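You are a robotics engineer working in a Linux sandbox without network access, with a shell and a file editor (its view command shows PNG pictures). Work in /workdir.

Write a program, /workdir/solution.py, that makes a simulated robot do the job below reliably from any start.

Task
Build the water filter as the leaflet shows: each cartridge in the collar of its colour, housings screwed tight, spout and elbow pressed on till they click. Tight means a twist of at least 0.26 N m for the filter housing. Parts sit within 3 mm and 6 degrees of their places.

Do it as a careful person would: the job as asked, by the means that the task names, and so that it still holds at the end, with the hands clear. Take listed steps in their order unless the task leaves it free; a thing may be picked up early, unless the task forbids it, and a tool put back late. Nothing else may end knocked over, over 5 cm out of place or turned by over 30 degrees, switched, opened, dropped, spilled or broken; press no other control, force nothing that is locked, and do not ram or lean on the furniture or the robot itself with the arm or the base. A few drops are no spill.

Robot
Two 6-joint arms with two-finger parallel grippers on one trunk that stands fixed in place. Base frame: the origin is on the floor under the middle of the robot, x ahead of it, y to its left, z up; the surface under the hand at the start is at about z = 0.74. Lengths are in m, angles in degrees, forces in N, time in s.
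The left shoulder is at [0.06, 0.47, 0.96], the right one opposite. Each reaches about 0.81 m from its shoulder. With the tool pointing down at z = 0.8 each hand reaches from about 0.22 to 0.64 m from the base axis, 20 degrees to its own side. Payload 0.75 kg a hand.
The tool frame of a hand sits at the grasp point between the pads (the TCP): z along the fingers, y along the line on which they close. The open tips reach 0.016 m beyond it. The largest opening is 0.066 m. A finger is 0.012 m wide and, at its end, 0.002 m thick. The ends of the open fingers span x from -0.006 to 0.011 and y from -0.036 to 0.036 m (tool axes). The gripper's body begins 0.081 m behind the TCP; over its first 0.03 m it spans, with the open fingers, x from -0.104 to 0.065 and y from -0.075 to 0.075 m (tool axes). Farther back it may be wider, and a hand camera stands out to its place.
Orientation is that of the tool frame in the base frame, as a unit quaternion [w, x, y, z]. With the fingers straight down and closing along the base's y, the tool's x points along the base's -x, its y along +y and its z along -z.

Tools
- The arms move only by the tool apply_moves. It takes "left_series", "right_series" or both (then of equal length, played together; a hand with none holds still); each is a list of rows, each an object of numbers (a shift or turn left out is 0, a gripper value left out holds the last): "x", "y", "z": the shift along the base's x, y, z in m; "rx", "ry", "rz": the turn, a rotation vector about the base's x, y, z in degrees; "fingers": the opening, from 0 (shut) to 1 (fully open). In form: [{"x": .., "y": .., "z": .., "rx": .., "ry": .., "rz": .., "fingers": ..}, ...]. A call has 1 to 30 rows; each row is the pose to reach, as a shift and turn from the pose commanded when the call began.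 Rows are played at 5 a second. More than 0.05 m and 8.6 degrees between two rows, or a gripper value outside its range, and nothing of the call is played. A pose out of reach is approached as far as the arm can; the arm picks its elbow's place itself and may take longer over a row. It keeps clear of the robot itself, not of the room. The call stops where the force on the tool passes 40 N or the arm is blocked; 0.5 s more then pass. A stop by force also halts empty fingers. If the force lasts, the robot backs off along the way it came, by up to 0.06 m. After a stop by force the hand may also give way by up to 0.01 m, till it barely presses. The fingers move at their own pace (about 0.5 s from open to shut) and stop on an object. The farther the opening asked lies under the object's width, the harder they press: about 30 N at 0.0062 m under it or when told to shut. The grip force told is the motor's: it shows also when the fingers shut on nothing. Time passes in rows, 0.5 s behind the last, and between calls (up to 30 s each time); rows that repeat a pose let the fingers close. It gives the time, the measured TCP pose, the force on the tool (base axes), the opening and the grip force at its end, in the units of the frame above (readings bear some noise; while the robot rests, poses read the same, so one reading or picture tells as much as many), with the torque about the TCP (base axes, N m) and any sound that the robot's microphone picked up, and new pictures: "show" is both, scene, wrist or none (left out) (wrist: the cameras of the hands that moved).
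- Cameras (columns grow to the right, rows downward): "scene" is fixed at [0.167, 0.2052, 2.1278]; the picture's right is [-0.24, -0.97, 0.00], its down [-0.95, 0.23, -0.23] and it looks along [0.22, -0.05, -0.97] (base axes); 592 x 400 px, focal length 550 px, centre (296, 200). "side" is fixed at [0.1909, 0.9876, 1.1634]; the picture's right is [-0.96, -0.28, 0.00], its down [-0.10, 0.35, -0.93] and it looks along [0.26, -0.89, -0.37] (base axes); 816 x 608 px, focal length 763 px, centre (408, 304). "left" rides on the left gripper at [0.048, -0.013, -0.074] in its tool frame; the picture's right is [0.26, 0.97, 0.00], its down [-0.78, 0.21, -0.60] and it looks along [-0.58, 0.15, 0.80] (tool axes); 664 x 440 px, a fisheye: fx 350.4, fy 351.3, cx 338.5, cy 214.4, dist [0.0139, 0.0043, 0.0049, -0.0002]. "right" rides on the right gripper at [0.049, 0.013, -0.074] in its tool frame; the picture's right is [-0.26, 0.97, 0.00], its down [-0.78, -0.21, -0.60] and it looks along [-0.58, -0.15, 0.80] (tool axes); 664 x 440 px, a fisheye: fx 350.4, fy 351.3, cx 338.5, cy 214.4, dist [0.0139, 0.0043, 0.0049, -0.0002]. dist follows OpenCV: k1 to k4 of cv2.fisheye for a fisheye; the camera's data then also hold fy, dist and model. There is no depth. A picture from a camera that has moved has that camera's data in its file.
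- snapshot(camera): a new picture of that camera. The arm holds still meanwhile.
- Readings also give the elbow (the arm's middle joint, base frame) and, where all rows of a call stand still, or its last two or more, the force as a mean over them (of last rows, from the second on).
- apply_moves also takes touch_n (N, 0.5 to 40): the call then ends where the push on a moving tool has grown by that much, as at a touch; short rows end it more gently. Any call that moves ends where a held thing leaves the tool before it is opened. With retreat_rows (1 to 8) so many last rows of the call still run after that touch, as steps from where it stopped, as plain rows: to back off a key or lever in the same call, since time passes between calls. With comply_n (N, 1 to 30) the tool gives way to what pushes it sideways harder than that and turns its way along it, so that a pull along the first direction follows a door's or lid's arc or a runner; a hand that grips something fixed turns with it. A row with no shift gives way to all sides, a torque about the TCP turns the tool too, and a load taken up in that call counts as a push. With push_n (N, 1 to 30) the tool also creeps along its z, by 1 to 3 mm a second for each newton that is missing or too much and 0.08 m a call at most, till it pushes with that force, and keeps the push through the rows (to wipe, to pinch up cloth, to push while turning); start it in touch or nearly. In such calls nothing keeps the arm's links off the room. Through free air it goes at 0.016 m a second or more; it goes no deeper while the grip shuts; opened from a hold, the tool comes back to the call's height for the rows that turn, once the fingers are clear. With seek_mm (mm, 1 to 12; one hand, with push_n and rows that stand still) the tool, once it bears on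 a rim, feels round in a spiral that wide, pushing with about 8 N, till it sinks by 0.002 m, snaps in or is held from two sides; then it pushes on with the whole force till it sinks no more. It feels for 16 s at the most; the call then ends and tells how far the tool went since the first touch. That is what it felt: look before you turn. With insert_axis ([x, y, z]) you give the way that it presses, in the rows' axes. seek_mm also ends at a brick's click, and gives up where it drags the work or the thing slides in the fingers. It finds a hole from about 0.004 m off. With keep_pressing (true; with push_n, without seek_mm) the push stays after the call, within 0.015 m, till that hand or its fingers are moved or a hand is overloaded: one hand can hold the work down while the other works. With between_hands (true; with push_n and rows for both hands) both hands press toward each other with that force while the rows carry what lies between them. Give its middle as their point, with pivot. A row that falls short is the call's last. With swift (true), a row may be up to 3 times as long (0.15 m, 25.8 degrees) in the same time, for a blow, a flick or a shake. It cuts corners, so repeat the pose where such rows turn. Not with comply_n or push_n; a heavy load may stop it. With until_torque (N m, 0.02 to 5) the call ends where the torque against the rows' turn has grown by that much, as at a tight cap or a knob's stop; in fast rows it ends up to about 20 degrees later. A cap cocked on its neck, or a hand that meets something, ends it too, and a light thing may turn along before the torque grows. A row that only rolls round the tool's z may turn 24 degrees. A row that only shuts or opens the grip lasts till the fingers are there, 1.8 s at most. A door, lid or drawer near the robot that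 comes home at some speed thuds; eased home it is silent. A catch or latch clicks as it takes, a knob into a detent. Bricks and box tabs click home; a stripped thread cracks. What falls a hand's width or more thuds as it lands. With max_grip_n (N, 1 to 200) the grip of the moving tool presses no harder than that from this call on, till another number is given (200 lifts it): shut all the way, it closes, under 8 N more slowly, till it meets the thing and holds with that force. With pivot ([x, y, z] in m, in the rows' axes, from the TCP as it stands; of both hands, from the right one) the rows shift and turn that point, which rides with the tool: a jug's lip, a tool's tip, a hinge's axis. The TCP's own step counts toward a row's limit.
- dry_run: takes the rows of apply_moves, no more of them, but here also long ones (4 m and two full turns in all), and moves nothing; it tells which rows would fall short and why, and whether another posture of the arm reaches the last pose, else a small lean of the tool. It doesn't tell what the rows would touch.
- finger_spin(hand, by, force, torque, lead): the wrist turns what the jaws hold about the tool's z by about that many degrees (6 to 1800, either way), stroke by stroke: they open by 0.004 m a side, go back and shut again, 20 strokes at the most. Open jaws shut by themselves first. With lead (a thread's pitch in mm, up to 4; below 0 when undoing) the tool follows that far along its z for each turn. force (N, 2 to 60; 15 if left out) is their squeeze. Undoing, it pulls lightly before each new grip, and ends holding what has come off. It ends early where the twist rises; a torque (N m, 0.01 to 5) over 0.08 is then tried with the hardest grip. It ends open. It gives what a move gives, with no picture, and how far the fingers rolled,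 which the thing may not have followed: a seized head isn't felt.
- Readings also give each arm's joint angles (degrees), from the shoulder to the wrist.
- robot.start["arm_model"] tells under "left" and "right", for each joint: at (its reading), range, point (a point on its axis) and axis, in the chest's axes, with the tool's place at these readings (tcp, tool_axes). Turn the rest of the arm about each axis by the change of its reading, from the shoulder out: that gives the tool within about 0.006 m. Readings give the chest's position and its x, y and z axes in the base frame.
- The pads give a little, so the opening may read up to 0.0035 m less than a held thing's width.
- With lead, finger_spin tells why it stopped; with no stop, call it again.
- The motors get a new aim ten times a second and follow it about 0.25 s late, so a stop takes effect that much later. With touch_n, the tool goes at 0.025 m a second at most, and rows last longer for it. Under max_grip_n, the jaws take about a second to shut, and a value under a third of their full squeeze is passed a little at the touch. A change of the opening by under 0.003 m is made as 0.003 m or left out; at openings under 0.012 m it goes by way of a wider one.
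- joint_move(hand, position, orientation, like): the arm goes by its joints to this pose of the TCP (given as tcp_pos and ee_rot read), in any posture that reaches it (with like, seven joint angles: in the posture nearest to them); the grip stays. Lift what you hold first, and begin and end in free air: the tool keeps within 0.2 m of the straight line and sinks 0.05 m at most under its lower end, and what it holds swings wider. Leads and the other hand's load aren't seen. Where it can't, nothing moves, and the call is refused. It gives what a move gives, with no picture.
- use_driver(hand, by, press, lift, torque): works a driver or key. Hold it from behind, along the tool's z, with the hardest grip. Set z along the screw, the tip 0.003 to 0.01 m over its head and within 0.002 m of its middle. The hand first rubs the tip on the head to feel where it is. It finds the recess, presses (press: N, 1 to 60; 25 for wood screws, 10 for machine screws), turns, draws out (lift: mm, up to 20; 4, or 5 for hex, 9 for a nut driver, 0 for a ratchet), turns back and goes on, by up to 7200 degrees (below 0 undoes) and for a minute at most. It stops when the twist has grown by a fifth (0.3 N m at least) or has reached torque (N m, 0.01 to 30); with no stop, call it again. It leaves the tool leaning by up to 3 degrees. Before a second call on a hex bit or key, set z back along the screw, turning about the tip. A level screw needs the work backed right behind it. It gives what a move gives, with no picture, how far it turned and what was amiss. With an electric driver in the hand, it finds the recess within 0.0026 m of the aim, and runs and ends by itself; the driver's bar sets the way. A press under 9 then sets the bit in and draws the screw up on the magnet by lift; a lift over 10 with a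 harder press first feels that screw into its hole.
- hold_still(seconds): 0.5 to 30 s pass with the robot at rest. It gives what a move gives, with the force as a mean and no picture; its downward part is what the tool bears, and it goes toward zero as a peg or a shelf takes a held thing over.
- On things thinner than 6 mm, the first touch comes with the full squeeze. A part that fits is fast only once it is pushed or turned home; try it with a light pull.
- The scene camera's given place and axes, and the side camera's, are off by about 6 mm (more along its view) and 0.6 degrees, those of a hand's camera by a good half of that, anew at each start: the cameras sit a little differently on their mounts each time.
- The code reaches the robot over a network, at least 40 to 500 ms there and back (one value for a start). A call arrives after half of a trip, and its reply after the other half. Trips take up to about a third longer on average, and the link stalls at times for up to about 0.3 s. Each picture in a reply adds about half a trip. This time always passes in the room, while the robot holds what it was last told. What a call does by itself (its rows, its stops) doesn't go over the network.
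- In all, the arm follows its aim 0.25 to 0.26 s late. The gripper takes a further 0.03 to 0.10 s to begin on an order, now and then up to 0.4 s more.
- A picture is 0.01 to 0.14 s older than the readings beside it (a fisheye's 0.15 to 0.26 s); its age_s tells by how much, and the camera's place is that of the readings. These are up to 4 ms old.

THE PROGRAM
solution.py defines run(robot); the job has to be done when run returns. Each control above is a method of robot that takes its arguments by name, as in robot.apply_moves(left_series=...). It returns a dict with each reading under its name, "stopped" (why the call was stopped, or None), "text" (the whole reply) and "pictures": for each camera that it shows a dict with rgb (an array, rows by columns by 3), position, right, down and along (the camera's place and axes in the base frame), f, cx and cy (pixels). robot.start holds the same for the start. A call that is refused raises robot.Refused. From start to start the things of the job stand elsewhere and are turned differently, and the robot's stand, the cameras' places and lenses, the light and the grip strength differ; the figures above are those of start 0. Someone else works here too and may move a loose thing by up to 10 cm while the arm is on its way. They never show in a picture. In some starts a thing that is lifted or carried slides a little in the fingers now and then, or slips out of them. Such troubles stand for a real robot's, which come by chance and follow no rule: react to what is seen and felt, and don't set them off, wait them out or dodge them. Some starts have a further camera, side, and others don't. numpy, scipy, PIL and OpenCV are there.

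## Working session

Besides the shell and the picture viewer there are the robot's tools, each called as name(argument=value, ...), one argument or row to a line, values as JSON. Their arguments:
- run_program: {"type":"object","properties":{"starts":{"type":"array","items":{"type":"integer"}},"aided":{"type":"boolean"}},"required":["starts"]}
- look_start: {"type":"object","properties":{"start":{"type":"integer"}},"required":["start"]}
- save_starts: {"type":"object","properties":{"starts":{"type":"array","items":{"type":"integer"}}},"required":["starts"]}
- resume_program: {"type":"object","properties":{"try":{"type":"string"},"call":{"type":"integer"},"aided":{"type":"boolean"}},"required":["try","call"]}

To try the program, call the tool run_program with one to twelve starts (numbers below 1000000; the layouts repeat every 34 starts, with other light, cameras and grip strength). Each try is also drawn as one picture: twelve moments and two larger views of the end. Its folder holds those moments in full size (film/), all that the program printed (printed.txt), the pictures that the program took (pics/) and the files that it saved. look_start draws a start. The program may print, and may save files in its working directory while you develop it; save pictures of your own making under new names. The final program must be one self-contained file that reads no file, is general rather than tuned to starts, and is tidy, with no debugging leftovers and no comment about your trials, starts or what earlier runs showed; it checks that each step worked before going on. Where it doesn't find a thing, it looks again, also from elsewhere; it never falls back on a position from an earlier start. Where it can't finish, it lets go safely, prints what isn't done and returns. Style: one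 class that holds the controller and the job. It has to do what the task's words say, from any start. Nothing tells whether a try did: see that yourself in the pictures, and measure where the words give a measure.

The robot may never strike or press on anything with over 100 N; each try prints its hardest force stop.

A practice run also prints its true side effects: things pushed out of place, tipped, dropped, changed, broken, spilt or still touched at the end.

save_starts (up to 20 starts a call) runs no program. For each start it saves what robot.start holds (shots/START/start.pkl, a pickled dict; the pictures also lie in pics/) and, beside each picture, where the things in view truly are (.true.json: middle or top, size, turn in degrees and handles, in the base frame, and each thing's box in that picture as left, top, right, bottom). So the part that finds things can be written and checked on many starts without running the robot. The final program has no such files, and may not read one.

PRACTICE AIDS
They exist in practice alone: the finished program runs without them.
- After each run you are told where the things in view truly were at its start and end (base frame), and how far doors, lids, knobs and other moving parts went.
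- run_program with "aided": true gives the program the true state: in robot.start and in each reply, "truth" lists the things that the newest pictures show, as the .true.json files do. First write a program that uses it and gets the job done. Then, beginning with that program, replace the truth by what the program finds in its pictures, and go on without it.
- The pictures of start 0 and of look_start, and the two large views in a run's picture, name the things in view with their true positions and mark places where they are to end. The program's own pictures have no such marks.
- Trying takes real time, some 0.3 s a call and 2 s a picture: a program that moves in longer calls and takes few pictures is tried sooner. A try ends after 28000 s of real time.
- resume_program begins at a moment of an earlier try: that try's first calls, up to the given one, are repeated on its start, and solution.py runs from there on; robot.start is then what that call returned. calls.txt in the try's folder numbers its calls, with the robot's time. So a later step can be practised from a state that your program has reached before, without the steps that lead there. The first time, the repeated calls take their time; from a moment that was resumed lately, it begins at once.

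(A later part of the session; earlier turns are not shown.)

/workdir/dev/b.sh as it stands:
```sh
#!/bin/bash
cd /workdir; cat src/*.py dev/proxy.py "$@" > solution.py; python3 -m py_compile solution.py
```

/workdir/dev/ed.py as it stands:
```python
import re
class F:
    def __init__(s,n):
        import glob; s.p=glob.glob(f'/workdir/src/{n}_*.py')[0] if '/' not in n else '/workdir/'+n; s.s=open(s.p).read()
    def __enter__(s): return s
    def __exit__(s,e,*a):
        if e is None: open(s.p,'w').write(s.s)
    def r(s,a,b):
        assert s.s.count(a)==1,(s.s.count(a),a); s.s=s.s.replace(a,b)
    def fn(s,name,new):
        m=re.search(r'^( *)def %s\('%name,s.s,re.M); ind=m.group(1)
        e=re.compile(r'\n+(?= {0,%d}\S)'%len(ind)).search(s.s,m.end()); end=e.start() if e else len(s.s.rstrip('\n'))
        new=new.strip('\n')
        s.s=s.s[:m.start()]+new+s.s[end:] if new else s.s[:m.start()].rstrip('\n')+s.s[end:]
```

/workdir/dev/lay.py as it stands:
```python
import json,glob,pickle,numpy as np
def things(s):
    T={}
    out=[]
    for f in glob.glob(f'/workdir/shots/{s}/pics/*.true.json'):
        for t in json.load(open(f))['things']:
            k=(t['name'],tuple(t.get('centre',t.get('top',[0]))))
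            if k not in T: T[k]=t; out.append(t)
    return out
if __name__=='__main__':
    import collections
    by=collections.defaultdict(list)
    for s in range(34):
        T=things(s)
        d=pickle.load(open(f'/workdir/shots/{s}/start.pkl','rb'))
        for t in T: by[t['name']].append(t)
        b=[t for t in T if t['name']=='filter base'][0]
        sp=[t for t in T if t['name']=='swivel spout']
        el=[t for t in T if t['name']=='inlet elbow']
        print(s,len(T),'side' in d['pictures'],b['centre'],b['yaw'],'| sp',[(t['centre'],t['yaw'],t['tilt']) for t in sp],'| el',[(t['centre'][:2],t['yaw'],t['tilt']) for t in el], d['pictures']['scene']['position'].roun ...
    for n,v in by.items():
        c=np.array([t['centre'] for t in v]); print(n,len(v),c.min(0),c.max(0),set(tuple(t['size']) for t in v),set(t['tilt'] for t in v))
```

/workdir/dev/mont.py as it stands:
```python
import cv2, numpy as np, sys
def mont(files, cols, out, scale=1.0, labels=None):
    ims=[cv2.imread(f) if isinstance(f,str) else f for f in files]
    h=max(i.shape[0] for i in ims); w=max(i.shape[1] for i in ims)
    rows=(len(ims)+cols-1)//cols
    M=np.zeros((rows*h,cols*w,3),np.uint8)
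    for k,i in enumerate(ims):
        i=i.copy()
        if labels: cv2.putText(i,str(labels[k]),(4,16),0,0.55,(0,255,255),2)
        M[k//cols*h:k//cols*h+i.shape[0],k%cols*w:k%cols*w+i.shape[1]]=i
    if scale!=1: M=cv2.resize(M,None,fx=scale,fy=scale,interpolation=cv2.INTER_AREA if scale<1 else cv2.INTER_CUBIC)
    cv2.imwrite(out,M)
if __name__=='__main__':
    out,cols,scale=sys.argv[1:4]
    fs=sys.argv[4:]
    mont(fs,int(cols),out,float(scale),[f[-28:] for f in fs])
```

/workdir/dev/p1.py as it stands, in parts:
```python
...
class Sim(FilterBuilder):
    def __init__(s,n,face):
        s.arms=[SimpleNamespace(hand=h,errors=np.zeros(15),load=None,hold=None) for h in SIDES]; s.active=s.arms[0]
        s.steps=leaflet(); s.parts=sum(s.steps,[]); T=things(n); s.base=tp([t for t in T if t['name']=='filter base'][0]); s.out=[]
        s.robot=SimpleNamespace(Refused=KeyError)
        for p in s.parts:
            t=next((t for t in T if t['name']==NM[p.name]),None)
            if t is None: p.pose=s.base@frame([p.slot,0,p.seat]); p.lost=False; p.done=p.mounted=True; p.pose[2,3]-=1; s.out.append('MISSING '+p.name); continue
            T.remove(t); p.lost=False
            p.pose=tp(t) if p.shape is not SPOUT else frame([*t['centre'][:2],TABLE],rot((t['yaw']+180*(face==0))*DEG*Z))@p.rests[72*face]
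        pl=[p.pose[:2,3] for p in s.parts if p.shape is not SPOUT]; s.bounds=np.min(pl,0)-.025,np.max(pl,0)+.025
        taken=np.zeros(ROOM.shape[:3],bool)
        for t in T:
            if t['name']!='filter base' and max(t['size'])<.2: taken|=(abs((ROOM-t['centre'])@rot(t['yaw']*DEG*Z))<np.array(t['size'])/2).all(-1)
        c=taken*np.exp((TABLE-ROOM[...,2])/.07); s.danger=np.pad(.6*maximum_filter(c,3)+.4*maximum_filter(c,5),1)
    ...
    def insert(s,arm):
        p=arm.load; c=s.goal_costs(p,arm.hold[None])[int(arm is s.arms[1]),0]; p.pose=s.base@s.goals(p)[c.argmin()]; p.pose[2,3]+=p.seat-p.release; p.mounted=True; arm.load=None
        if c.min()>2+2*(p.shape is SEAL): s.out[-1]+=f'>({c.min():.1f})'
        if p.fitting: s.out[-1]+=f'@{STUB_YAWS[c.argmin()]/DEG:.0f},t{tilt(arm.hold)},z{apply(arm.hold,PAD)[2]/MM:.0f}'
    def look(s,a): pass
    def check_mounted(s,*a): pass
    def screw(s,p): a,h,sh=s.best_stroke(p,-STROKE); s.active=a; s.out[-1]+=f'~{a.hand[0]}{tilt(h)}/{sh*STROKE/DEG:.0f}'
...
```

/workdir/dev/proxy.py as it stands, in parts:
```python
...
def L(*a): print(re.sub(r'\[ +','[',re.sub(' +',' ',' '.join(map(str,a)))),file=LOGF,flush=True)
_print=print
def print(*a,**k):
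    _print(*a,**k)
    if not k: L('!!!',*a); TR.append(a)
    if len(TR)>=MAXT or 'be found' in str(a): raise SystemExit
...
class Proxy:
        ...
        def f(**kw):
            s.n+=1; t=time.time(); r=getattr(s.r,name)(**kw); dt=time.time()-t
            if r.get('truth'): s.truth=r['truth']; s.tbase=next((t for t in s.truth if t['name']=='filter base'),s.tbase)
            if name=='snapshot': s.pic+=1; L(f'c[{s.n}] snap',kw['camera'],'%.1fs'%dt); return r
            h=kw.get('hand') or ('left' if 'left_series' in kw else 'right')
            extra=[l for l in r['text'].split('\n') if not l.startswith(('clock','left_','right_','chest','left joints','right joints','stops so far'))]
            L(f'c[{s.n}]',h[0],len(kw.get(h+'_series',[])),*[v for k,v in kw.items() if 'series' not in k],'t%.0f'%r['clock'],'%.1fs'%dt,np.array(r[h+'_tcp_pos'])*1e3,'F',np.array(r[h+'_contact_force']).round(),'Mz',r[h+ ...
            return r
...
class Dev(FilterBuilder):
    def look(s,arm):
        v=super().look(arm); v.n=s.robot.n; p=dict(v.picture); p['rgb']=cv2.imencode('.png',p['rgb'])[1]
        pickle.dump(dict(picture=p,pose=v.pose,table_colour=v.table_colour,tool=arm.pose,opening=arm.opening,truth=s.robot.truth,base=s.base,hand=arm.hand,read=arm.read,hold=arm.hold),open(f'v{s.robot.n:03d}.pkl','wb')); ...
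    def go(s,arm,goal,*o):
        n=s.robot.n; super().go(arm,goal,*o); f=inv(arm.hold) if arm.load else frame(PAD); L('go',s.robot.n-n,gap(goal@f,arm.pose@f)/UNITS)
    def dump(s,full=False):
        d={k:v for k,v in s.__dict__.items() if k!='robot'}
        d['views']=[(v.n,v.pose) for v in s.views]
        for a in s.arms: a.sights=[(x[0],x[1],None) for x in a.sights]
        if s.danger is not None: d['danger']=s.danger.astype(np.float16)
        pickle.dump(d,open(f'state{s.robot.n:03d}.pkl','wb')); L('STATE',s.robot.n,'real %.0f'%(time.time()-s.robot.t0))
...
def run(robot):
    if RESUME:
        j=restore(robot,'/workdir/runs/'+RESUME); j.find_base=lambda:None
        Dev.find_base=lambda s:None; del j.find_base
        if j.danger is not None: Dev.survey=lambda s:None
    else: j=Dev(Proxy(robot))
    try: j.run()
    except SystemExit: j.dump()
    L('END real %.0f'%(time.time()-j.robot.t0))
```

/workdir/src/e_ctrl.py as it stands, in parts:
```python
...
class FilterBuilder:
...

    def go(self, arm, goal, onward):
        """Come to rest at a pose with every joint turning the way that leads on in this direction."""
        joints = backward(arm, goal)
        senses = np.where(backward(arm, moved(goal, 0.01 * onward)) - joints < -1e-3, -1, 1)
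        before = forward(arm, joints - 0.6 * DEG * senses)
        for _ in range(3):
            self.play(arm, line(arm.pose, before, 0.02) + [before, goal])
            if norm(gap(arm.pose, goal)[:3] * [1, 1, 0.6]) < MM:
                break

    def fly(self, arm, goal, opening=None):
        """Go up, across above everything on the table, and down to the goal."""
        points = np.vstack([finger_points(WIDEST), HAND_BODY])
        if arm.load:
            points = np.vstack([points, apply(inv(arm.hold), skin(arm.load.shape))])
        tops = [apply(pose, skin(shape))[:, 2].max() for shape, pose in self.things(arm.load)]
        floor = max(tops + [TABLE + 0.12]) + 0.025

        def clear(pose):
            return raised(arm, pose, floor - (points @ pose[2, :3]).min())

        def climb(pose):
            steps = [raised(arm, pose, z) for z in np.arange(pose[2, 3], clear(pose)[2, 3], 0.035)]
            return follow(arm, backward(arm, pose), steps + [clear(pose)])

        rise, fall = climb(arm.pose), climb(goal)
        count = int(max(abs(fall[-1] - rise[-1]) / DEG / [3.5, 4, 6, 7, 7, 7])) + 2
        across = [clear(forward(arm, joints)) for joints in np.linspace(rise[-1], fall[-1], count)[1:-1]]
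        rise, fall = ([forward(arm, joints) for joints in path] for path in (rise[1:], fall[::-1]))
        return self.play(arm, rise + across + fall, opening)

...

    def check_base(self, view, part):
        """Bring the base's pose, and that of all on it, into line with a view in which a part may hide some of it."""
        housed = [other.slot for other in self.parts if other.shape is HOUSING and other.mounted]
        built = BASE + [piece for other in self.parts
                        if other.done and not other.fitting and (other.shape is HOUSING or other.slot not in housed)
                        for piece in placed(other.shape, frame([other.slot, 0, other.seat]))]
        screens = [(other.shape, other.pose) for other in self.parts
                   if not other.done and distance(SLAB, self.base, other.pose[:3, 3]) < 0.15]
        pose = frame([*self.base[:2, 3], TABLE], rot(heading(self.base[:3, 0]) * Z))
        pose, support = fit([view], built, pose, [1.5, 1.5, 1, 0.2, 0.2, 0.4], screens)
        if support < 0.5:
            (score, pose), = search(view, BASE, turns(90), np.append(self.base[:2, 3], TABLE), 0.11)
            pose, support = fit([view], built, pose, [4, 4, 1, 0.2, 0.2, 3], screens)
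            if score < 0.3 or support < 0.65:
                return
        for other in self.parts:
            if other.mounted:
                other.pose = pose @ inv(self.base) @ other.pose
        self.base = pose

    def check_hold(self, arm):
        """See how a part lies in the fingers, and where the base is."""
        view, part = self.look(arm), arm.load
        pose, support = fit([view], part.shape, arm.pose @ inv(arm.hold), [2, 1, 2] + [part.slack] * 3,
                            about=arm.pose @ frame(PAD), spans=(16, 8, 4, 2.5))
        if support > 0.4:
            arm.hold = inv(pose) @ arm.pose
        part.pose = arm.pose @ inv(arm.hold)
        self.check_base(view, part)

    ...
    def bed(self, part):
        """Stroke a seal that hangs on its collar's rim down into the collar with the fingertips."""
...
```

```bash
cd /workdir && cat src/c_vision.py dev/lib.py dev/v.py; grep -E "FOUND|STATE" runs/021*/log.txt | sed -E 's/ B \[.*//' | cut -c1-170
```

```text
# ---------------------------------------------------------------- seeing

HUES = {"red": (32, 0.76), "orange": (56, 0.9), "yellow": (80, 0.75), "green": (164, 0.45)}   # hue, strength
PALE = ("white", "grey", "glass", "chrome", "plain", "nothing")


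def camera_pose(picture):
    axes = np.column_stack([picture["right"], picture["down"], picture["along"]])
    return frame(picture["position"], Rotation.from_matrix(axes).as_matrix())


def make_view(picture, pose, table_colour=None):
    """A picture with its camera's pose; colours are reckoned against that of the table."""
    raw = picture["rgb"].astype(np.float32)
    smooth = cv2.GaussianBlur(raw, (0, 0), 0.7)
    view = SimpleNamespace(picture=picture, pose=pose, maps={}, table_colour=table_colour,
                           light=cv2.GaussianBlur((raw / 255) ** 2.2 * 255, (0, 0), 0.7),
                           open=np.pad(np.ones(np.subtract(raw.shape[:2], 6), np.float32), 3))
    if table_colour is None:
        pixels = sample(smooth, project(view, grid(BENCH, BENCH_REACH * 0.8, 0.01))).reshape(-1, 3)
        bright = pixels.mean(1)
        view.table_colour = np.median(pixels[bright >= 0.6 * np.percentile(bright, 90)], 0)
    view.log = np.log((smooth + 10) / (view.table_colour + 10))
    red, green, blue = np.moveaxis(view.log + np.float32([0.07, 0, -0.09]), 2, 0)
    view.chroma = np.dstack([red - green, (red + green) / 2 - blue])
    return view


def likeness(view, colour):
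    """Map from 0 to 1 of how much each pixel looks like a material."""
    if colour not in view.maps:
        strength, bright = norm(view.chroma), np.exp(view.log.max(2))
        hue = np.arctan2(view.chroma[..., 1], view.chroma[..., 0])
        if colour in HUES:
            wanted, full = HUES[colour]
            width = (20 if colour == "green" else 9) * DEG
            found = ramp(abs(wrap(hue - wanted * DEG)), 2 * width, width) * ramp(strength / full, 0.27, 0.78)
        elif colour == "blue":
            found = ramp(abs(wrap(hue - 236 * DEG)), 40 * DEG, 20 * DEG) * ramp(strength, 0.22, 0.62)
        elif colour == "glass":
            found = ramp(view.chroma @ level(236 * DEG)[:2], -0.1, 0.12)
        elif colour == "black":
            found = ramp(bright, 0.75, 0.4) * ramp(strength, 0.45, 0.3)
        elif colour == "white":
            found = ramp(bright, 0.6, 1.0) * ramp(strength, 0.4, 0.2) * (
                ramp(strength, 0.14, 0.05) + ramp(view.log.mean(2), 0, 0.3)) / 2
        elif colour == "table":
            plain = (norm(cv2.blur(view.chroma, (3, 3)) - [0.07, 0.125]) < 0.085) & (roughness(view) < 0.07)
            found = cv2.erode(np.uint8(plain & (bright > 0.45)), np.ones((3, 3)))
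        else:
            warmth = (400 * view.chroma @ level(60 * DEG)[:2] + 100).clip(0, 255)
            around = cv2.medianBlur(np.uint8(warmth), 61 if view.picture.get("model") == "fisheye" else 21)
            found = 0.35 * ramp(around - warmth, 4, 32) + 0.65 * ramp(roughness(view), 0.01, 0.09)
            found *= ramp(strength, 0.4, 0.25)
        view.maps[colour] = found.astype(np.float32)
    return view.maps[colour]


def roughness(view):
    """Relative change of brightness from pixel to pixel."""
    return cv2.GaussianBlur(np.hypot(*np.gradient(view.log.mean(2))), (0, 0), 0.8)


def project(view, points):
    lens = view.picture
    x, y, z = np.moveaxis((points - view.pose[:3, 3]) @ view.pose[:3, :3], -1, 0)
    if lens.get("model") == "fisheye":
        aside = np.hypot(x, y) + 1e-12
        angle = np.arctan2(aside, z)
        scale = angle * np.polyval([*lens["dist"][::-1], 1], angle ** 2) / aside
    else:
        scale = 1 / np.maximum(z, 1e-3)
    return np.stack([lens["cx"] + lens["f"] * scale * x, lens["cy"] + lens.get("fy", lens["f"]) * scale * y], -1)


def sample(image, pixels):
    places = pixels.reshape(-1, pixels.shape[-2], 2).astype(np.float32)
    return cv2.remap(image, places, None, cv2.INTER_LINEAR).reshape(pixels.shape[:-1] + image.shape[2:])


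def cover(view, corners):
    """Leave out of account whatever lies behind a convex thing."""
    share = np.linspace(0, 1, 5)[:, None, None, None]
    pixels = project(view, (share * corners + (1 - share) * corners[:, None]).reshape(-1, 3))
    hull = cv2.convexHull(pixels.round().astype(np.int32))
    cv2.fillConvexPoly(view.open, hull, 0)
    cv2.polylines(view.open, [hull], True, 0, 7)


def outline(shape, pose, eye, others=(), spacing=0.012):
    """Visible colour borders of a shape: points and outward normals in its own frame, and colours."""
    eye = apply(inv(pose), eye)
    lines = [rims(piece, eye, spacing) for piece in shape]
    points, tangents = np.vstack([line[0] for line in lines]), np.vstack([line[1] for line in lines])
    colours = np.repeat([piece.colour for piece in shape], [len(line[0]) for line in lines])
    rays, reach = unit(points - eye), norm(points - eye)
    normals = unit(np.cross(rays, tangents))
    beside = (rays + np.array([1e-4, -1e-4, 0.0004, -0.0004])[:, None, None] * normals / reach[:, None]).reshape(-1, 3)
    hits = np.array([ray_hits(piece, eye, beside) for piece in shape] + [np.full(len(beside), 9.0)])
    seen = np.array([piece.colour for piece in shape] + ["nothing"])[hits.argmin(0)].reshape(4, -1)
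    own = seen[:2] == colours
    other = np.where(own[0], seen[1], seen[0])
    colours = np.where(np.isin(colours, PALE) & ~np.isin(other, PALE), other, colours)
    keep = (own[0] != own[1]) & (seen[:2] == seen[2:]).all(0) & (colours != "plain")
    keep &= hits.min(0).reshape(4, -1)[:2].min(0) > reach - 0.004
    for other, other_pose in others:
        into = inv(other_pose) @ pose
        for piece in other:
            near = ray_hits(piece, apply(into, eye), beside[2 * len(rays):] @ into[:3, :3].T)
            keep &= near.reshape(2, -1).min(0) > reach
    normals[seen[0] == colours] *= -1
    return points[keep], normals[keep], colours[keep]


def search(view, shape, rests, centre, reach, count=1, margin=0.0025, step=0.002):
    """Slide a shape over the table in each of its resting poses; gives the best few (score, pose)."""
    ends = np.array([apply(rest, piece.ends) for rest in rests for piece in shape]).reshape(-1, 3)
    border = int((norm(ends[:, :2]).max() + max(piece.radius for piece in shape) + margin) / step) + 2
    patch = (0.1 if ends[:, 2].max() > 0.06 else 0.5) * (view.pose[2, 3] - centre[2])
    patches = np.ceil(np.broadcast_to(reach, 2) / patch).astype(int)
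    found = []
    for index in np.ndindex(*patches):
        middle = centre + np.append(((2 * np.array(index) + 1) / patches - 1) * reach, 0)
        spots = grid(middle, reach / patches + border * step, step)
        scores, which = contrast(view, shape, rests, spots, border, margin)
        for _ in range(count):
            i, j = np.unravel_index(scores.argmax(), scores.shape)
            found.append((float(scores[i, j]), moved(rests[which[i, j]], spots[i + border, j + border])))
            cv2.circle(scores, (int(j), int(i)), int(0.03 / step), -1, -1)
    best = []
    for score, pose in sorted(found, key=lambda entry: -entry[0]):
        if all(norm(pose[:3, 3] - other[:3, 3]) > 0.028 for _, other in best):
            best.append((score, pose))
    return best[:count]


def contrast(view, shape, rests, spots, border, margin):
    """How well a shape's colours stand out inside its borders at each spot of a grid, and in which rest."""
    middle, step, eye = spots.mean((0, 1)), spots[1, 0, 0] - spots[0, 0, 0], view.pose[:3, 3]
    rows, columns = np.subtract(spots.shape[:2], 2 * border)
    layers = {}

    def probe(colour, point):
        key = colour, round(point[2] / 0.003)
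        if key not in layers:
            pixels = project(view, spots + key[1] * 0.003 * Z)
            layers[key] = np.array([sample(image, pixels) for image in (likeness(view, colour), view.open)])
        i, j = border + np.round(point[:2] / step).astype(int)
        return layers[key][:, i:i + rows, j:j + columns]

    best, which = np.full((rows, columns), -1, np.float32), np.zeros((rows, columns), int)
    for number, rest in enumerate(rests):
        points, normals, colours = outline(shape, moved(rest, middle), eye, spacing=0.004 / norm(eye - middle))
        total, seen = np.zeros((2, 3, rows, columns), np.float32)
        telling = np.flatnonzero(colours != "grey")
        for count, k in enumerate(telling[np.linspace(0, len(telling) - 1, 72).astype(int)] if len(telling) else ()):
            inner, outer = (probe(colours[k], apply(rest, points[k] + off * normals[k])) for off in (-0.003, margin))
            clear = inner[1] * outer[1]
            total[count // 24] += clear * (inner[0] - 0.7 * outer[0])
            seen[count // 24] += clear
        score = total.sum(0) / np.maximum(seen.sum(0), 45)
        if shape is SPOUT:      # any straight line resembles its riser, so each third has to match
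            score = (score + ((total + 2 * score) / (seen + 2)).min(0)) / 2
        which[score > best] = number
        best = np.maximum(best, score)
    return best, which


def find_edges(view, points, normals, colours, span):
    """Look across each border for its edge: its pixel, its normal, whether in sight and whether found."""
    pixels = project(view, points)
    along = unit(project(view, points + 1e-4 * np.cross(normals, unit(points - view.pose[:3, 3]))) - pixels)
    across = along[:, ::-1] * [-1, 1]
    across *= np.sign(((project(view, points + 1e-4 * normals) - pixels) * across).sum(1))[:, None]
    steps = np.arange(-span - 3, span + 3.1, 0.5)
    lines = pixels[:, None] + steps[:, None] * across[:, None]
    light = sum(sample(view.light, lines + k * along[:, None]) for k in (-1.2, 0, 1.2)) / 3
    slope = norm(light[:, 2:] - light[:, :-2])
    like = np.zeros(lines.shape[:2])
    for colour in set(colours) - set(PALE):
        like[colours == colour] = sample(likeness(view, colour), lines[colours == colour])
    drop = (like[:, :-12] + like[:, 2:-10] - like[:, 10:-2] - like[:, 12:]) / 2
    drop[np.isin(colours, PALE)] = 0.3 * (span <= 5)
    drop *= sample(view.open, lines[:, 6:-6]) > 0.99
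    best = (drop.clip(0, 0.6) * np.sqrt(slope[:, 5:-5]) * (1 - 0.3 * (steps[6:-6] / span) ** 2)).argmax(1)
    each = np.arange(len(best))
    peak = best + 3 + np.array([slope[each, best + k] for k in range(3, 8)]).argmax(0)
    before, top, after = (slope[each, peak + k] for k in (-2, 0, 2))
    offset = steps[peak + 1] + np.clip((before - after) / (before - 2 * top + after - 1e-6) / 2, -1, 1)
    in_sight = sample(view.open, pixels) > 0.99
    return pixels + offset[:, None] * across, across, in_sight, in_sight & (drop[each, best] > 0.2) & (top > 1.5)


def settle(misfit, start, spread, scale):
    """Robust least squares for misfits in pixels, with a prior of this spread about zero."""
    state = np.array(start, float)
    for _ in range(4):
        now = misfit(state)
        slopes = np.array([(misfit(state + step) - now) * 1e5 for step in np.eye(len(state)) * 1e-5]).T
        weights = 1 / (1 + (now / scale) ** 2) * 40 / max(len(now), 60)
        state -= np.linalg.solve(slopes.T * weights @ slopes + np.diag(1 / spread ** 2),
                                 slopes.T * weights @ now + state / spread ** 2)
    return state


def fit(views, shape, pose, spread, others=(), about=None, spans=(10, 5, 2.5)):
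    """Fit a shape's borders to the edges in some views; gives the pose and the share of border that agrees.

    The spread tells how far the pose may be off, in the frame "about": three lengths in millimetres and
    three angles in degrees.
    """
    about = frame(pose[:3, 3]) if about is None else about
    spread, state = np.multiply(spread, UNITS) + 1e-7, np.zeros(6)
    if shape is SPOUT:      # chrome mirrors what is round it, so its edges count for less
        spread, spans = spread / 3, (5, 5, 5, 2.5)

    def changed(change):
        return about @ frame(change[:3], rot(change[3:])) @ inv(about) @ pose

    def misfit(change):
        return np.concatenate([((project(view, apply(changed(change), points)) - pixels) * across).sum(1)
                               for view, points, pixels, across in marks])

    for span in spans:
        marks, in_sight, now = [], 0, changed(state)
        for view in views:
            points, normals, colours = outline(shape, now, view.pose[:3, 3], others)
            if len(points):
                pixels, across, seen, good = find_edges(view, apply(now, points), normals @ now[:3, :3].T, colours, span)
                marks.append((view, points[good], pixels[good], across[good]))
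                in_sight += seen.sum()
        if sum(len(mark[1]) for mark in marks) < 8:
            return pose, 0.0
        state = settle(misfit, state, spread, span / 4)
    return changed(state), (abs(misfit(state)) < 1.5).sum() / max(in_sight, 25)


def find_fingers(picture, mount, opening, table_colour):
    """Where the tool's origin lies in the frame of its own camera, told from the edges of the fingers."""
    view = make_view(picture, mount, table_colour)
    edges = np.vstack([(FINGER_EDGES + Y * opening / 2) * [1, side, 1] for side in (1, -1)])
    points = np.vstack([np.linspace(start, end, 20) for start, end in edges])
    tangents = np.repeat((edges[:, 1] - edges[:, 0]) * np.sign(edges[:, :1, 1]), 20, 0)
    normals = unit(np.cross(tangents, points - mount[:3, 3]))
    shifts = MM * np.array(list(itertools.product(range(-12, 13), repeat=3)))[:, None]
    dark = cv2.GaussianBlur(likeness(view, "black"), (0, 0), 3)
    inner, outer = (sample(dark, project(view, points + off * normals + shifts)).sum(1) for off in (-MM, MM))
    shift = shifts[(inner - outer).argmax(), 0]
    for span in (8, 4, 2.5):
        pixels, across, _, good = find_edges(view, points + shift, normals, np.repeat("black", len(points)), span)
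        if good.sum() > 30:
            shift = settle(lambda change: ((project(view, points + change) - pixels) * across).sum(1)[good],
                           shift, np.full(3, 10 * MM), span / 4)
    return apply(inv(mount), shift)
import glob,pickle,sys,time,json
sys.path.insert(0,'/workdir/dev')
for _f in sorted(glob.glob('/workdir/src/*.py')): exec(compile(open(_f).read(),_f,'exec'))
from mont import mont
from lay import things
from scipy.optimize import least_squares
np.set_printoptions(precision=2,suppress=True,linewidth=200)
def load(f): return pickle.load(open(f,'rb'))
def draw(v,items,z=2,crop=None,spacing=.012):
    im=cv2.resize(v.picture['rgb'][...,::-1],None,fx=z,fy=z,interpolation=cv2.INTER_CUBIC); U=[]
    for it in items:
        uv=project(v,apply(it[1],outline(it[0],it[1],v.pose[:3,3],spacing=spacing)[0])); U.append(uv)
        for u in uv: cv2.circle(im,tuple((((u+.5)*z-.5)*16).round().clip(-1e6,1e6).astype(int).tolist()),12,it[2] if len(it)>2 else (0,255,0),-1,cv2.LINE_AA,4)
    if crop:
        u=U[0]; c=(u.min(0)+u.max(0))/2*z; im=cv2.warpAffine(im,np.float32([[1,0,round(crop[0]/2-c[0])],[0,1,round(crop[1]/2-c[1])]]),crop)
    return im
SH={'housing seal':SEAL,'centring ring':RING,'filter housing':HOUSING,'inlet elbow':ELBOW,'sediment cartridge':CARTRIDGES['yellow'],'carbon cartridge':CARTRIDGES['black'],'resin cartridge':CARTRIDGES['orange'],'filter base':BASE}
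def tpose(t):
    T=frame([*t['centre'][:2],.74],rot(t['yaw']*DEG*Z))
    return T@frame([0,-.0075,0]) if 'elbow' in t['name'] else T

def spose(t,flip):
    return None
def lv(f):
    c=load(f); v=make_view(c['picture'],c['pose'],c['table_colour']); v.c=c
    for sg in(1,-1):
        for p in FINGER_PIECES: cover(v,apply(c['tool'],(p+Y*c['opening']/2)*[1,sg,1]))
    return v
def tp(t):
    T=frame([*t['centre'][:2],t['centre'][2]-t['size'][2]/2],rot(t['yaw']*DEG*Z))
    return T@frame([0,-.0075,0]) if 'elbow' in t['name'] else T
SN=dict(BASE=BASE,seal=SEAL,ring=RING,housing=HOUSING,elbow=ELBOW,spout=SPOUT,**CARTRIDGES)
def lv(d,n=None):
    c=load(d if n is None else f'/workdir/runs/{d}/v{n:03d}.pkl'); p=c['picture']
    if p['rgb'].ndim<3: p['rgb']=cv2.imdecode(p['rgb'],1)
    v=make_view(p,c['pose'],c['table_colour']); v.c=c; v.n=n
    for sg in(1,-1):
        for q in FINGER_PIECES: cover(v,apply(c['tool'],(q+Y*c['opening']/2)*[1,sg,1]))
    return v
def fits(d):
    f=open(f'/workdir/runs/{d}/fits.pkl','rb'); o=[]
    while 1:
        try: r=pickle.load(f)
        except Exception: return o
        o.append(SimpleNamespace(d=d,n=r[0],name=r[1] if type(r[1])==str else 'built',shape=SN.get(r[1]) if type(r[1])==str else r[1],start=r[2],pose=r[3],su=r[4],spread=r[5],about=r[6],spans=r[7],others=[(SN.get(a,BASE+SLAB),b) for a,b in r[8]]))
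# usage: v.py cols scale run:n,n,n ...
exec(open('/workdir/dev/lib.py').read())
import os; os.system("rm -f /workdir/dev/a.png"); ims=[];lab=[]
for a in sys.argv[3:]:
    d,ns=a.split(':'); d=d.replace('_','_start') if 'start' not in d else d; F=fits(d)
    for n in map(int,ns.split(',')):
        v=lv(d,n); ims.append(draw(v,[(f.shape,f.pose,(0,255,0) if f.su>.5 else (255,0,255)) for f in F if f.n==n and f.shape],float(sys.argv[2]),spacing=.02)); lab.append(f'{d[9:]}:{n}')
mont(ims,int(sys.argv[1]),'/workdir/dev/a.png',1,lab)
runs/021_start1/log.txt:STATE 26 real 109
runs/021_start1/log.txt:FOUND seal [392.8 384.1 739.9] [0. -0. 1.] true [-394.8 9.9] foot 0 yaw 5 tilt 0 err [-2. 2.3 -0.1]
runs/021_start1/log.txt:FOUND seal [261.9 84.5 739.5] [0. 0. 1.] true [-20.5 -129.4] foot 0 yaw 27 tilt 0 err [0.1 -0.6 -0.5]
runs/021_start1/log.txt:FOUND seal [283.2 284.6 739.4] [-0. 0. 1.] true [-137.7 -102.4] foot 0 yaw 109 tilt 0 err [0.1 1.3 -0.6]
runs/021_start1/log.txt:FOUND centring ring [455.1 -233.4 740.3] [-0. -0. 1.] true [221.1 54.5] foot 0 yaw 80 tilt 0 err [1.5 -3.5 0.3]
runs/021_start1/log.txt:FOUND centring ring [293.4 -17.5 741. ] [-0. -0. 1.] true [82.5 -100.9] foot 0 yaw 174 tilt 0 err [0.1 -1.5 1. ]
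runs/021_start1/log.txt:FOUND centring ring [270.1 177. 740.4] [0. -0. 1.] true [-29.2 -118.2] foot 0 yaw 32 tilt 0 err [-1.3 -0. 0.4]
runs/021_start1/log.txt:FOUND housing [578.5 -260.1 740. ] [-0. -0. 1.] true [252.4 176.4] foot 0 yaw -82 tilt 0 err [1.7 -3.6 0.5]
runs/021_start1/log.txt:FOUND housing [558.8 -127.1 739.5] [-0. -0. 1.] true [201.7 161.1] foot 0 yaw -42 tilt 0 err [0.8 -2.7 -0. ]
runs/021_start1/log.txt:FOUND housing [506.4 20.4 740.2] [-0. 0. 1.] true [133.9 112.3] foot 0 yaw 170 tilt 0 err [0.6 -0.5 0.7]
runs/021_start1/log.txt:FOUND orange cartridge [552.6 237. 739.3] [0. -0. 1.] true [-244.3 164.8] foot 0 yaw 146 tilt 0 err [0.7 1.7 -0.2]
runs/021_start1/log.txt:FOUND black cartridge [498.7 141.4 739.6] [0. 0. 1.] true [-68.2 110.4] foot 0 yaw -69 tilt 0 err [-0.1 -1.5 0.1]
runs/021_start1/log.txt:FOUND yellow cartridge [571.6 156.6 739.8] [-0. 0. 1.] true [1.3 181.9] foot 0 yaw 36 tilt 0 err [0. 0.3 0.3]
runs/021_start1/log.txt:FOUND elbow [467. 280.5 740. ] [0. -0. 1.] true [-65. 89.3] foot 0 yaw -1 tilt 0 err [-0.2 0.6 -0.1]
runs/021_start1/log.txt:FOUND spout [311.3 -244.4 750.4] [0.7 0.7 0. ] true [130.5 -18.6] foot -1 yaw 180 tilt 89 err [-0. -1.7 1.1]
runs/021_start1/log.txt:STATE 51 real 219
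runs/021_start2/log.txt:STATE 27 real 118
runs/021_start2/log.txt:FOUND seal [341.5 405.6 739.6] [0. -0. 1.] true [-387.9 -107.4] foot 0 yaw -17 tilt 0 err [-0.3 -0.6 -0.4]
runs/021_start2/log.txt:FOUND seal [289.8 324.1 739.7] [0. -0. 1.] true [-226.8 -162.2] foot 0 yaw 0 tilt 0 err [0.5 0.1 -0.3]
runs/021_start2/log.txt:FOUND seal [324. 236.4 739.6] [0. -0. 1.] true [-55.6 -130.3] foot 0 yaw 4 tilt 0 err [-0. -0.3 -0.4]
runs/021_start2/log.txt:FOUND centring ring [329.7 -42.7 740.6] [0. 0. 1.] true [59.4 -135. ] foot 0 yaw 241 tilt 0 err [0.1 2. 0.6]
runs/021_start2/log.txt:FOUND centring ring [342. 136.5 740.3] [-0. 0. 1.] true [-37. -114.8] foot 0 yaw -14 tilt 0 err [-0.2 -0.7 0.3]
runs/021_start2/log.txt:FOUND centring ring [384.5 -215. 740.6] [-0. -0. 1.] true [397.2 -86.1] foot 0 yaw -28 tilt 0 err [0.2 2.6 0.6]
runs/021_start2/log.txt:FOUND housing [576.2 215.5 739.6] [-0. -0. 1.] true [-187.8 120.8] foot 0 yaw -26 tilt 0 err [-3.4 -0.2 0.1]
runs/021_start2/log.txt:FOUND housing [571.5 -210.7 740.6] [-0. -0. 1.] true [317.7 101. ] foot 0 yaw 197 tilt 0 err [-1. 2.3 1.1]
runs/021_start2/log.txt:FOUND housing [618.7 18.4 740.2] [-0. -0. 1.] true [172.5 156.9] foot 0 yaw -33 tilt 0 err [-1.4 0.3 0.7]
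runs/021_start2/log.txt:FOUND orange cartridge [436.7 315.7 740.4] [-0. 0. 1.] true [-295.7 -15.6] foot 0 yaw -18 tilt 0 err [0. -0.2 0.9]
runs/021_start2/log.txt:FOUND black cartridge [552.5 397.3 740. ] [-0. 0. 1.] true [-291.6 102.2] foot 0 yaw -25 tilt 0 err [-0.2 0.2 0.5]
runs/021_start2/log.txt:FOUND yellow cartridge [569.4 317. 740. ] [-0. -0. 1.] true [-128.1 116.4] foot 0 yaw 176 tilt 0 err [-0.9 0.6 0.5]
runs/021_start2/log.txt:FOUND elbow [349.1 309.4 740.1] [0. 0. 1.] true [-70.5 -96.6] foot 0 yaw 35 tilt 0 err [-0.4 -0.4 0. ]
runs/021_start2/log.txt:FOUND spout [299.9 -196.9 753. ] [0.9 0.5 0. ] true [136.1 -87.8] foot -1 yaw 165 tilt 89 err [0.3 0.4 1.9]
runs/021_start2/log.txt:STATE 50 real 218
runs/021_start3/log.txt:STATE 28 real 104
runs/021_start3/log.txt:FOUND seal [298.2 269.2 740.1] [-0. 0. 1.] true [-186.6 -162.8] foot 0 yaw 45 tilt 0 err [0. -0.8 0.1]
runs/021_start3/log.txt:FOUND seal [471.2 375.4 739.6] [0. 0. 1.] true [-228.1 -1.8] foot 0 yaw 117 tilt 0 err [-0.2 -0.9 -0.4]
runs/021_start3/log.txt:FOUND seal [319.6 135. 739.3] [0. -0. 1.] true [108.5 -127.9] foot 0 yaw -34 tilt 0 err [0.2 -0.3 -0.7]
runs/021_start3/log.txt:FOUND centring ring [310.7 39.8 741.1] [-0. -0. 1.] true [39. -128.] foot 0 yaw 87 tilt 0 err [1.3 0.9 1.1]
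runs/021_start3/log.txt:FOUND centring ring [451.3 -182.1 740.3] [0. -0. 1.] true [327.8 38.5] foot 0 yaw 229 tilt 0 err [0.4 -2.5 0.3]
runs/021_start3/log.txt:FOUND centring ring [326.3 -114.8 740.6] [-0. -0. 1.] true [355.3 -93.9] foot 0 yaw 215 tilt 0 err [1.1 -1.4 0.6]
runs/021_start3/log.txt:FOUND housing [601.4 148.6 740.1] [-0. 0. 1.] true [-97.7 149.2] foot 0 yaw 240 tilt 0 err [-1.1 1.1 0.6]
runs/021_start3/log.txt:FOUND housing [649. -120.2 740.5] [-0. -0. 1.] true [244.5 227.8] foot 0 yaw 126 tilt 0 err [1.6 -1.9 1. ]
runs/021_start3/log.txt:FOUND housing [559.6 -226.1 740.2] [-0. -0. 1.] true [441.1 151.4] foot 0 yaw 3 tilt 0 err [1.6 -3.3 0.7]
runs/021_start3/log.txt:FOUND orange cartridge [608. 378.8 739.6] [-0. -0. 1.] true [-328.1 132. ] foot 0 yaw 246 tilt 0 err [0.2 0.9 0.1]
runs/021_start3/log.txt:FOUND black cartridge [633.5 64.9 739.7] [-0. -0. 1.] true [63.2 192.7] foot 0 yaw 67 tilt 0 err [0.3 -1.4 0.2]
runs/021_start3/log.txt:FOUND yellow cartridge [321.3 363.9 739.6] [-0. 0. 1.] true [-118.3 -150.8] foot 0 yaw 164 tilt 0 err [-0.8 0. 0.1]
runs/021_start3/log.txt:FOUND elbow [635.7 301.6 739.5] [-0. -0. 1.] true [-36.5 167.2] foot 0 yaw 97 tilt 0 err [-0.2 1. -0.6]
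runs/021_start3/log.txt:FOUND spout [550.8 -65. 754. ] [-0.1 -1. 0. ] true [134. 100.5] foot -7 yaw 181 tilt 93 err [1.1 -5.3 7. ]
runs/021_start3/log.txt:STATE 51 real 199
```

```bash
cd /workdir && python3 - <<'E'
import sys; sys.path.insert(0,'dev')
from ed import F
with F('e') as f:
    a=f.s.index("    def go(self, arm, goal, onward):"); b=f.s.index("    def fly(")
    f.s=f.s[:a]+f.s[b:]
    f.r("def check_base(self, view, part):","def check_base(self, view):")
    f.r('into line with a view in which a part may hide some of it."""','into line with a view."""')
    f.s=f.s.replace("self.check_base(view, part)","self.check_base(view)")
with F('dev/proxy.py') as f:
    f.r("    except SystemExit: j.dump()\n","    except SystemExit: j.dump()\n    except Exception:\n        import traceback; L('!!! CRASH',traceback.format_exc()[-900:]); j.dump()\n")
with F('dev/p1.py') as f:
    f.r("s.robot=SimpleNamespace(Refused=KeyError)","s.robot=SimpleNamespace(Refused=KeyError); s.failed=[]")
    f.r("    def look(s,a): pass","    def look(s,a): pass\n    def bed(s,p): pass")
E
cat > dev/chk.py <<'E'
import ast,glob,builtins,collections
src=''.join(open(f).read() for f in sorted(glob.glob('/workdir/src/*.py'))); t=ast.parse(src)
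for sc in [t]+[n for n in t.body if isinstance(n,ast.ClassDef)]:
    c=collections.Counter(n.name for n in sc.body if isinstance(n,ast.FunctionDef))
    for k,v in c.items():
        if v>1: print('DUP',k)
        import re
        if len(re.findall(r'\b'+k+r'\b',src))<2: print('UNUSED',k)
import symtable
g=symtable.symtable(src,'s','exec'); G={s.get_name() for s in g.get_symbols() if s.is_assigned() or s.is_imported() or s.is_namespace()}
def walk(tb):
    for s in tb.get_symbols():
        if s.is_global() and s.get_name() not in G and not hasattr(builtins,s.get_name()): print('UNDEF',tb.get_name(),s.get_name())
    for c in tb.get_children(): walk(c)
walk(g)
for n in G:
    if len(re.findall(r'\b'+n+r'\b',src))<2: print('UNUSED',n)
cls=[n for n in t.body if isinstance(n,ast.ClassDef)][0]; M={n.name:n for n in cls.body if isinstance(n,ast.FunctionDef)}
A=set(M)|{n.attr for n in ast.walk(cls) if isinstance(n,ast.Attribute) and isinstance(n.ctx,ast.Store)}
for n in ast.walk(cls):
    if isinstance(n,ast.Attribute) and getattr(n.value,'id','')=='self' and n.attr not in A: print('NOATTR',n.attr)
    if isinstance(n,ast.Call) and isinstance(n.func,ast.Attribute) and getattr(n.func.value,'id','')=='self' and n.func.attr in M:
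        a=M[n.func.attr].args; k=len(n.args)+len([x for x in n.keywords if x.arg in [y.arg for y in a.args]])
        if not any(isinstance(x,ast.Starred) for x in n.args) and not (len(a.args)-1-len(a.defaults)<=k<=(99 if a.vararg else len(a.args)-1)): print('ARGS',n.func.attr,n.lineno)
print('lines',src.count('\n'),'long',sum(len(l)>120 for l in src.split('\n')))
E
python3 dev/chk.py; python3 dev/p1.py 0 1; ls runs/021_start2 | head -50; sed -n 45,60p runs/021_start2/calls.txt | cut -c1-150
```

```text
UNUSED __init__
lines 1394 long 6
0 12s se:l12 se:l12 se:l0 bl:l0 ye:l0 or:l12 ce:l0 ce:l0 ce:r39 ho:l24~l0/260 ho:r24>LAY ho:l0~l0/260 ho:r45~l24/130 sp:l38@105,t-52,z44 ~r-45z105 ~r30z138 ~r30z138 ~r45z138 el:l35@30,t35,z20 ~l35z20
1 6s se:l12 se:l0 se:l-12 bl:l0 ye:l12 or:l12 ce:l0 ce:l-12 ce:r0 ho:r12~r12/130 ho:r-24~l0/260 ho:l-12~l0/260 sp:r45@90,t-45,z105 ~r0z138 el:l-35@45,t-35,z20 ~l35z20
calls.txt
film
film.png
fits.pkl
log.txt
pics
printed.txt
solution.py
state027.pkl
state050.pkl
v006.pkl
v008.pkl
v010.pkl
v012.pkl
v014.pkl
v019.pkl
v021.pkl
v023.pkl
v025.pkl
v027.pkl
v029.pkl
v031.pkl
v034.pkl
v036.pkl
v038.pkl
v041.pkl
v043.pkl
v045.pkl
v048.pkl
v050.pkl
v053.pkl
45 137.8 s snapshot
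46 147.2 s apply_moves
47 154.1 s apply_moves
48 154.6 s snapshot
49 160.7 s apply_moves
50 161.2 s snapshot
51 169.1 s apply_moves
52 175.8 s apply_moves
53 176.2 s snapshot
```

```bash
cd /workdir && dev/b.sh && nproc
```

```text
2
```

run_program(
  starts=[1,2,3],
  aided=true,
)

```text
start 1: the program ran to its end; ended at 912 s after 459 calls; force stops 0; side effects: none; picture: runs/022_start1/film.png
truly, at the start (base frame, m): filter base middle [0.389, 0.071, 0.763], turned -88.0 degrees; housing seal middle [0.279, 0.287, 0.743], turned 21.0 degrees; sediment cartridge middle [0.568, 0.158, 0.795], turned -52.0 degrees; centring ring middle [0.267, 0.178, 0.746], turned -56.0 degrees; housing seal middle [0.388, 0.384, 0.743], turned -83.0 degrees; carbon cartridge middle [0.497, 0.143, 0.795], turned -157.0 degrees; centring ring middle [0.291, -0.015, 0.746], turned 86.0 degrees; housing seal middle [0.259, 0.087, 0.743], turned -61.0 degrees; resin cartridge middle [0.548, 0.239, 0.795], turned 58.0 degrees; centring ring middle [0.454, -0.23, 0.746], turned -8.0 degrees; filter housing middle [0.503, 0.023, 0.798], turned 82.0 degrees; filter housing middle [0.577, -0.257, 0.798], turned -170.0 degrees; filter housing middle [0.557, -0.125, 0.798], turned -130.0 degrees; inlet elbow middle [0.471, 0.282, 0.755], turned -89.0 degrees; swivel spout middle [0.38, -0.203, 0.752], turned 92.0 degrees; spout holder middle [0.395, -0.159, 0.751], turned -88.0 degrees
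truly, at the end (base frame, m): filter base middle [0.388, 0.071, 0.763], turned -88.0 degrees; housing seal middle [0.384, 0.153, 0.769], turned -53.0 degrees; sediment cartridge middle [0.386, 0.153, 0.821], turned -20.0 degrees; centring ring middle [0.388, 0.072, 0.872], turned -97.0 degrees; housing seal middle [0.387, 0.072, 0.769], turned -92.0 degrees; carbon cartridge middle [0.388, 0.072, 0.821], turned -65.0 degrees; centring ring middle [0.386, 0.153, 0.872], turned 163.0 degrees; housing seal middle [0.391, -0.01, 0.769], turned 120.0 degrees; resin cartridge middle [0.391, -0.011, 0.821], turned 91.0 degrees; centring ring middle [0.391, -0.011, 0.872], turned 11.0 degrees; filter housing middle [0.385, 0.153, 0.83], turned 180.0 degrees; filter housing middle [0.392, -0.011, 0.83], turned -176.0 degrees; filter housing middle [0.388, 0.071, 0.83], turned -135.0 degrees; inlet elbow middle [0.471, 0.282, 0.755], turned -89.0 degrees; swivel spout middle [0.419, -0.057, 0.848], turned 121.0 degrees; spout holder middle [0.394, -0.16, 0.751], turned -87.0 degrees
Trying again: the spout isn't where it was.

start 2: the program ran to its end; ended at 1281 s after 624 calls; force stops 0; side effects: none; picture: runs/022_start2/film.png
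truly, at the start (base frame, m): filter base middle [0.459, 0.104, 0.763], turned -88.0 degrees; housing seal middle [0.341, 0.406, 0.743], turned -105.0 degrees; sediment cartridge middle [0.568, 0.318, 0.795], turned 88.0 degrees; centring ring middle [0.343, 0.137, 0.746], turned -102.0 degrees; housing seal middle [0.324, 0.237, 0.743], turned -84.0 degrees; carbon cartridge middle [0.551, 0.399, 0.795], turned -113.0 degrees; centring ring middle [0.329, -0.042, 0.746], turned 153.0 degrees; housing seal middle [0.289, 0.325, 0.743], turned -88.0 degrees; resin cartridge middle [0.436, 0.317, 0.795], turned -106.0 degrees; centring ring middle [0.384, -0.214, 0.746], turned -116.0 degrees; filter housing middle [0.576, 0.214, 0.798], turned -114.0 degrees; filter housing middle [0.619, 0.019, 0.798], turned -121.0 degrees; filter housing middle [0.571, -0.21, 0.798], turned 109.0 degrees; inlet elbow middle [0.355, 0.314, 0.755], turned -53.0 degrees; swivel spout middle [0.381, -0.178, 0.752], turned 77.0 degrees; knurled clamp nut middle [0.393, -0.285, 0.753], turned -90.0 degrees
truly, at the end (base frame, m): filter base middle [0.458, 0.104, 0.763], turned -89.0 degrees; housing seal middle [0.457, 0.103, 0.769], turned -166.0 degrees; sediment cartridge middle [0.457, 0.185, 0.821], turned -28.0 degrees; centring ring middle [0.457, 0.185, 0.872], turned -100.0 degrees; housing seal middle [0.459, 0.022, 0.769], turned 117.0 degrees; carbon cartridge middle [0.458, 0.104, 0.821], turned -142.0 degrees; centring ring middle [0.458, 0.104, 0.872], turned -160.0 degrees; housing seal middle [0.456, 0.185, 0.769], turned -135.0 degrees; resin cartridge middle [0.46, 0.022, 0.821], turned 165.0 degrees; centring ring middle [0.46, 0.022, 0.872], turned -8.0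 degrees; filter housing middle [0.458, 0.104, 0.83], turned -137.0 degrees; filter housing middle [0.46, 0.022, 0.83], turned -146.0 degrees; filter housing middle [0.456, 0.186, 0.83], turned 117.0 degrees; inlet elbow middle [0.355, 0.314, 0.755], turned -53.0 degrees; swivel spout middle [0.465, -0.068, 0.848], turned 7.0 degrees; spout holder middle [0.447, -0.118, 0.751], turned -90.0 degrees
Trying again: the yellow cartridge isn't in its place.

start 3: the program ran to its end; ended at 954 s after 477 calls; force stops 0; side effects: none; picture: runs/022_start3/film.png
truly, at the start (base frame, m): filter base middle [0.446, 0.151, 0.763], turned -96.0 degrees; housing seal middle [0.468, 0.378, 0.743], turned 21.0 degrees; sediment cartridge middle [0.317, 0.366, 0.795], turned 68.0 degrees; centring ring middle [0.45, -0.179, 0.746], turned 133.0 degrees; housing seal middle [0.295, 0.272, 0.743], turned -51.0 degrees; carbon cartridge middle [0.631, 0.068, 0.795], turned -29.0 degrees; centring ring middle [0.306, 0.044, 0.746], turned -9.0 degrees; housing seal middle [0.316, 0.138, 0.743], turned -130.0 degrees; resin cartridge middle [0.603, 0.382, 0.795], turned 150.0 degrees; centring ring middle [0.324, -0.111, 0.746], turned 119.0 degrees; filter housing middle [0.596, 0.151, 0.798], turned 144.0 degrees; filter housing middle [0.559, -0.222, 0.798], turned -93.0 degrees; filter housing middle [0.647, -0.116, 0.798], turned 30.0 degrees; inlet elbow middle [0.631, 0.312, 0.755], turned 1.0 degrees; swivel spout middle [0.517, -0.135, 0.749], turned 85.0 degrees; spout holder middle [0.473, -0.092, 0.751], turned -92.0 degrees
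truly, at the end (base frame, m): filter base middle [0.446, 0.152, 0.763], turned -96.0 degrees; housing seal middle [0.445, 0.152, 0.769], turned 1.0 degrees; sediment cartridge middle [0.455, 0.233, 0.821], turned 168.0 degrees; centring ring middle [0.455, 0.234, 0.872], turned 110.0 degrees; housing seal middle [0.454, 0.234, 0.769], turned -56.0 degrees; carbon cartridge middle [0.446, 0.152, 0.821], turned -19.0 degrees; centring ring middle [0.447, 0.152, 0.872], turned -16.0 degrees; housing seal middle [0.436, 0.071, 0.769], turned -145.0 degrees; resin cartridge middle [0.437, 0.07, 0.821], turned 84.0 degrees; centring ring middle [0.438, 0.071, 0.872], turned 109.0 degrees; filter housing middle [0.437, 0.07, 0.83], turned 52.0 degrees; filter housing middle [0.455, 0.233, 0.83], turned -173.0 degrees; filter housing middle [0.446, 0.152, 0.83], turned 84.0 degrees; inlet elbow middle [0.631, 0.312, 0.755], turned 1.0 degrees; swivel spout middle [0.438, -0.019, 0.848], turned 16.0 degrees; spout holder middle [0.473, -0.092, 0.751], turned -92.0 degrees
Trying again: the spout has shifted.
Trying again: the housing isn't where it was.
```

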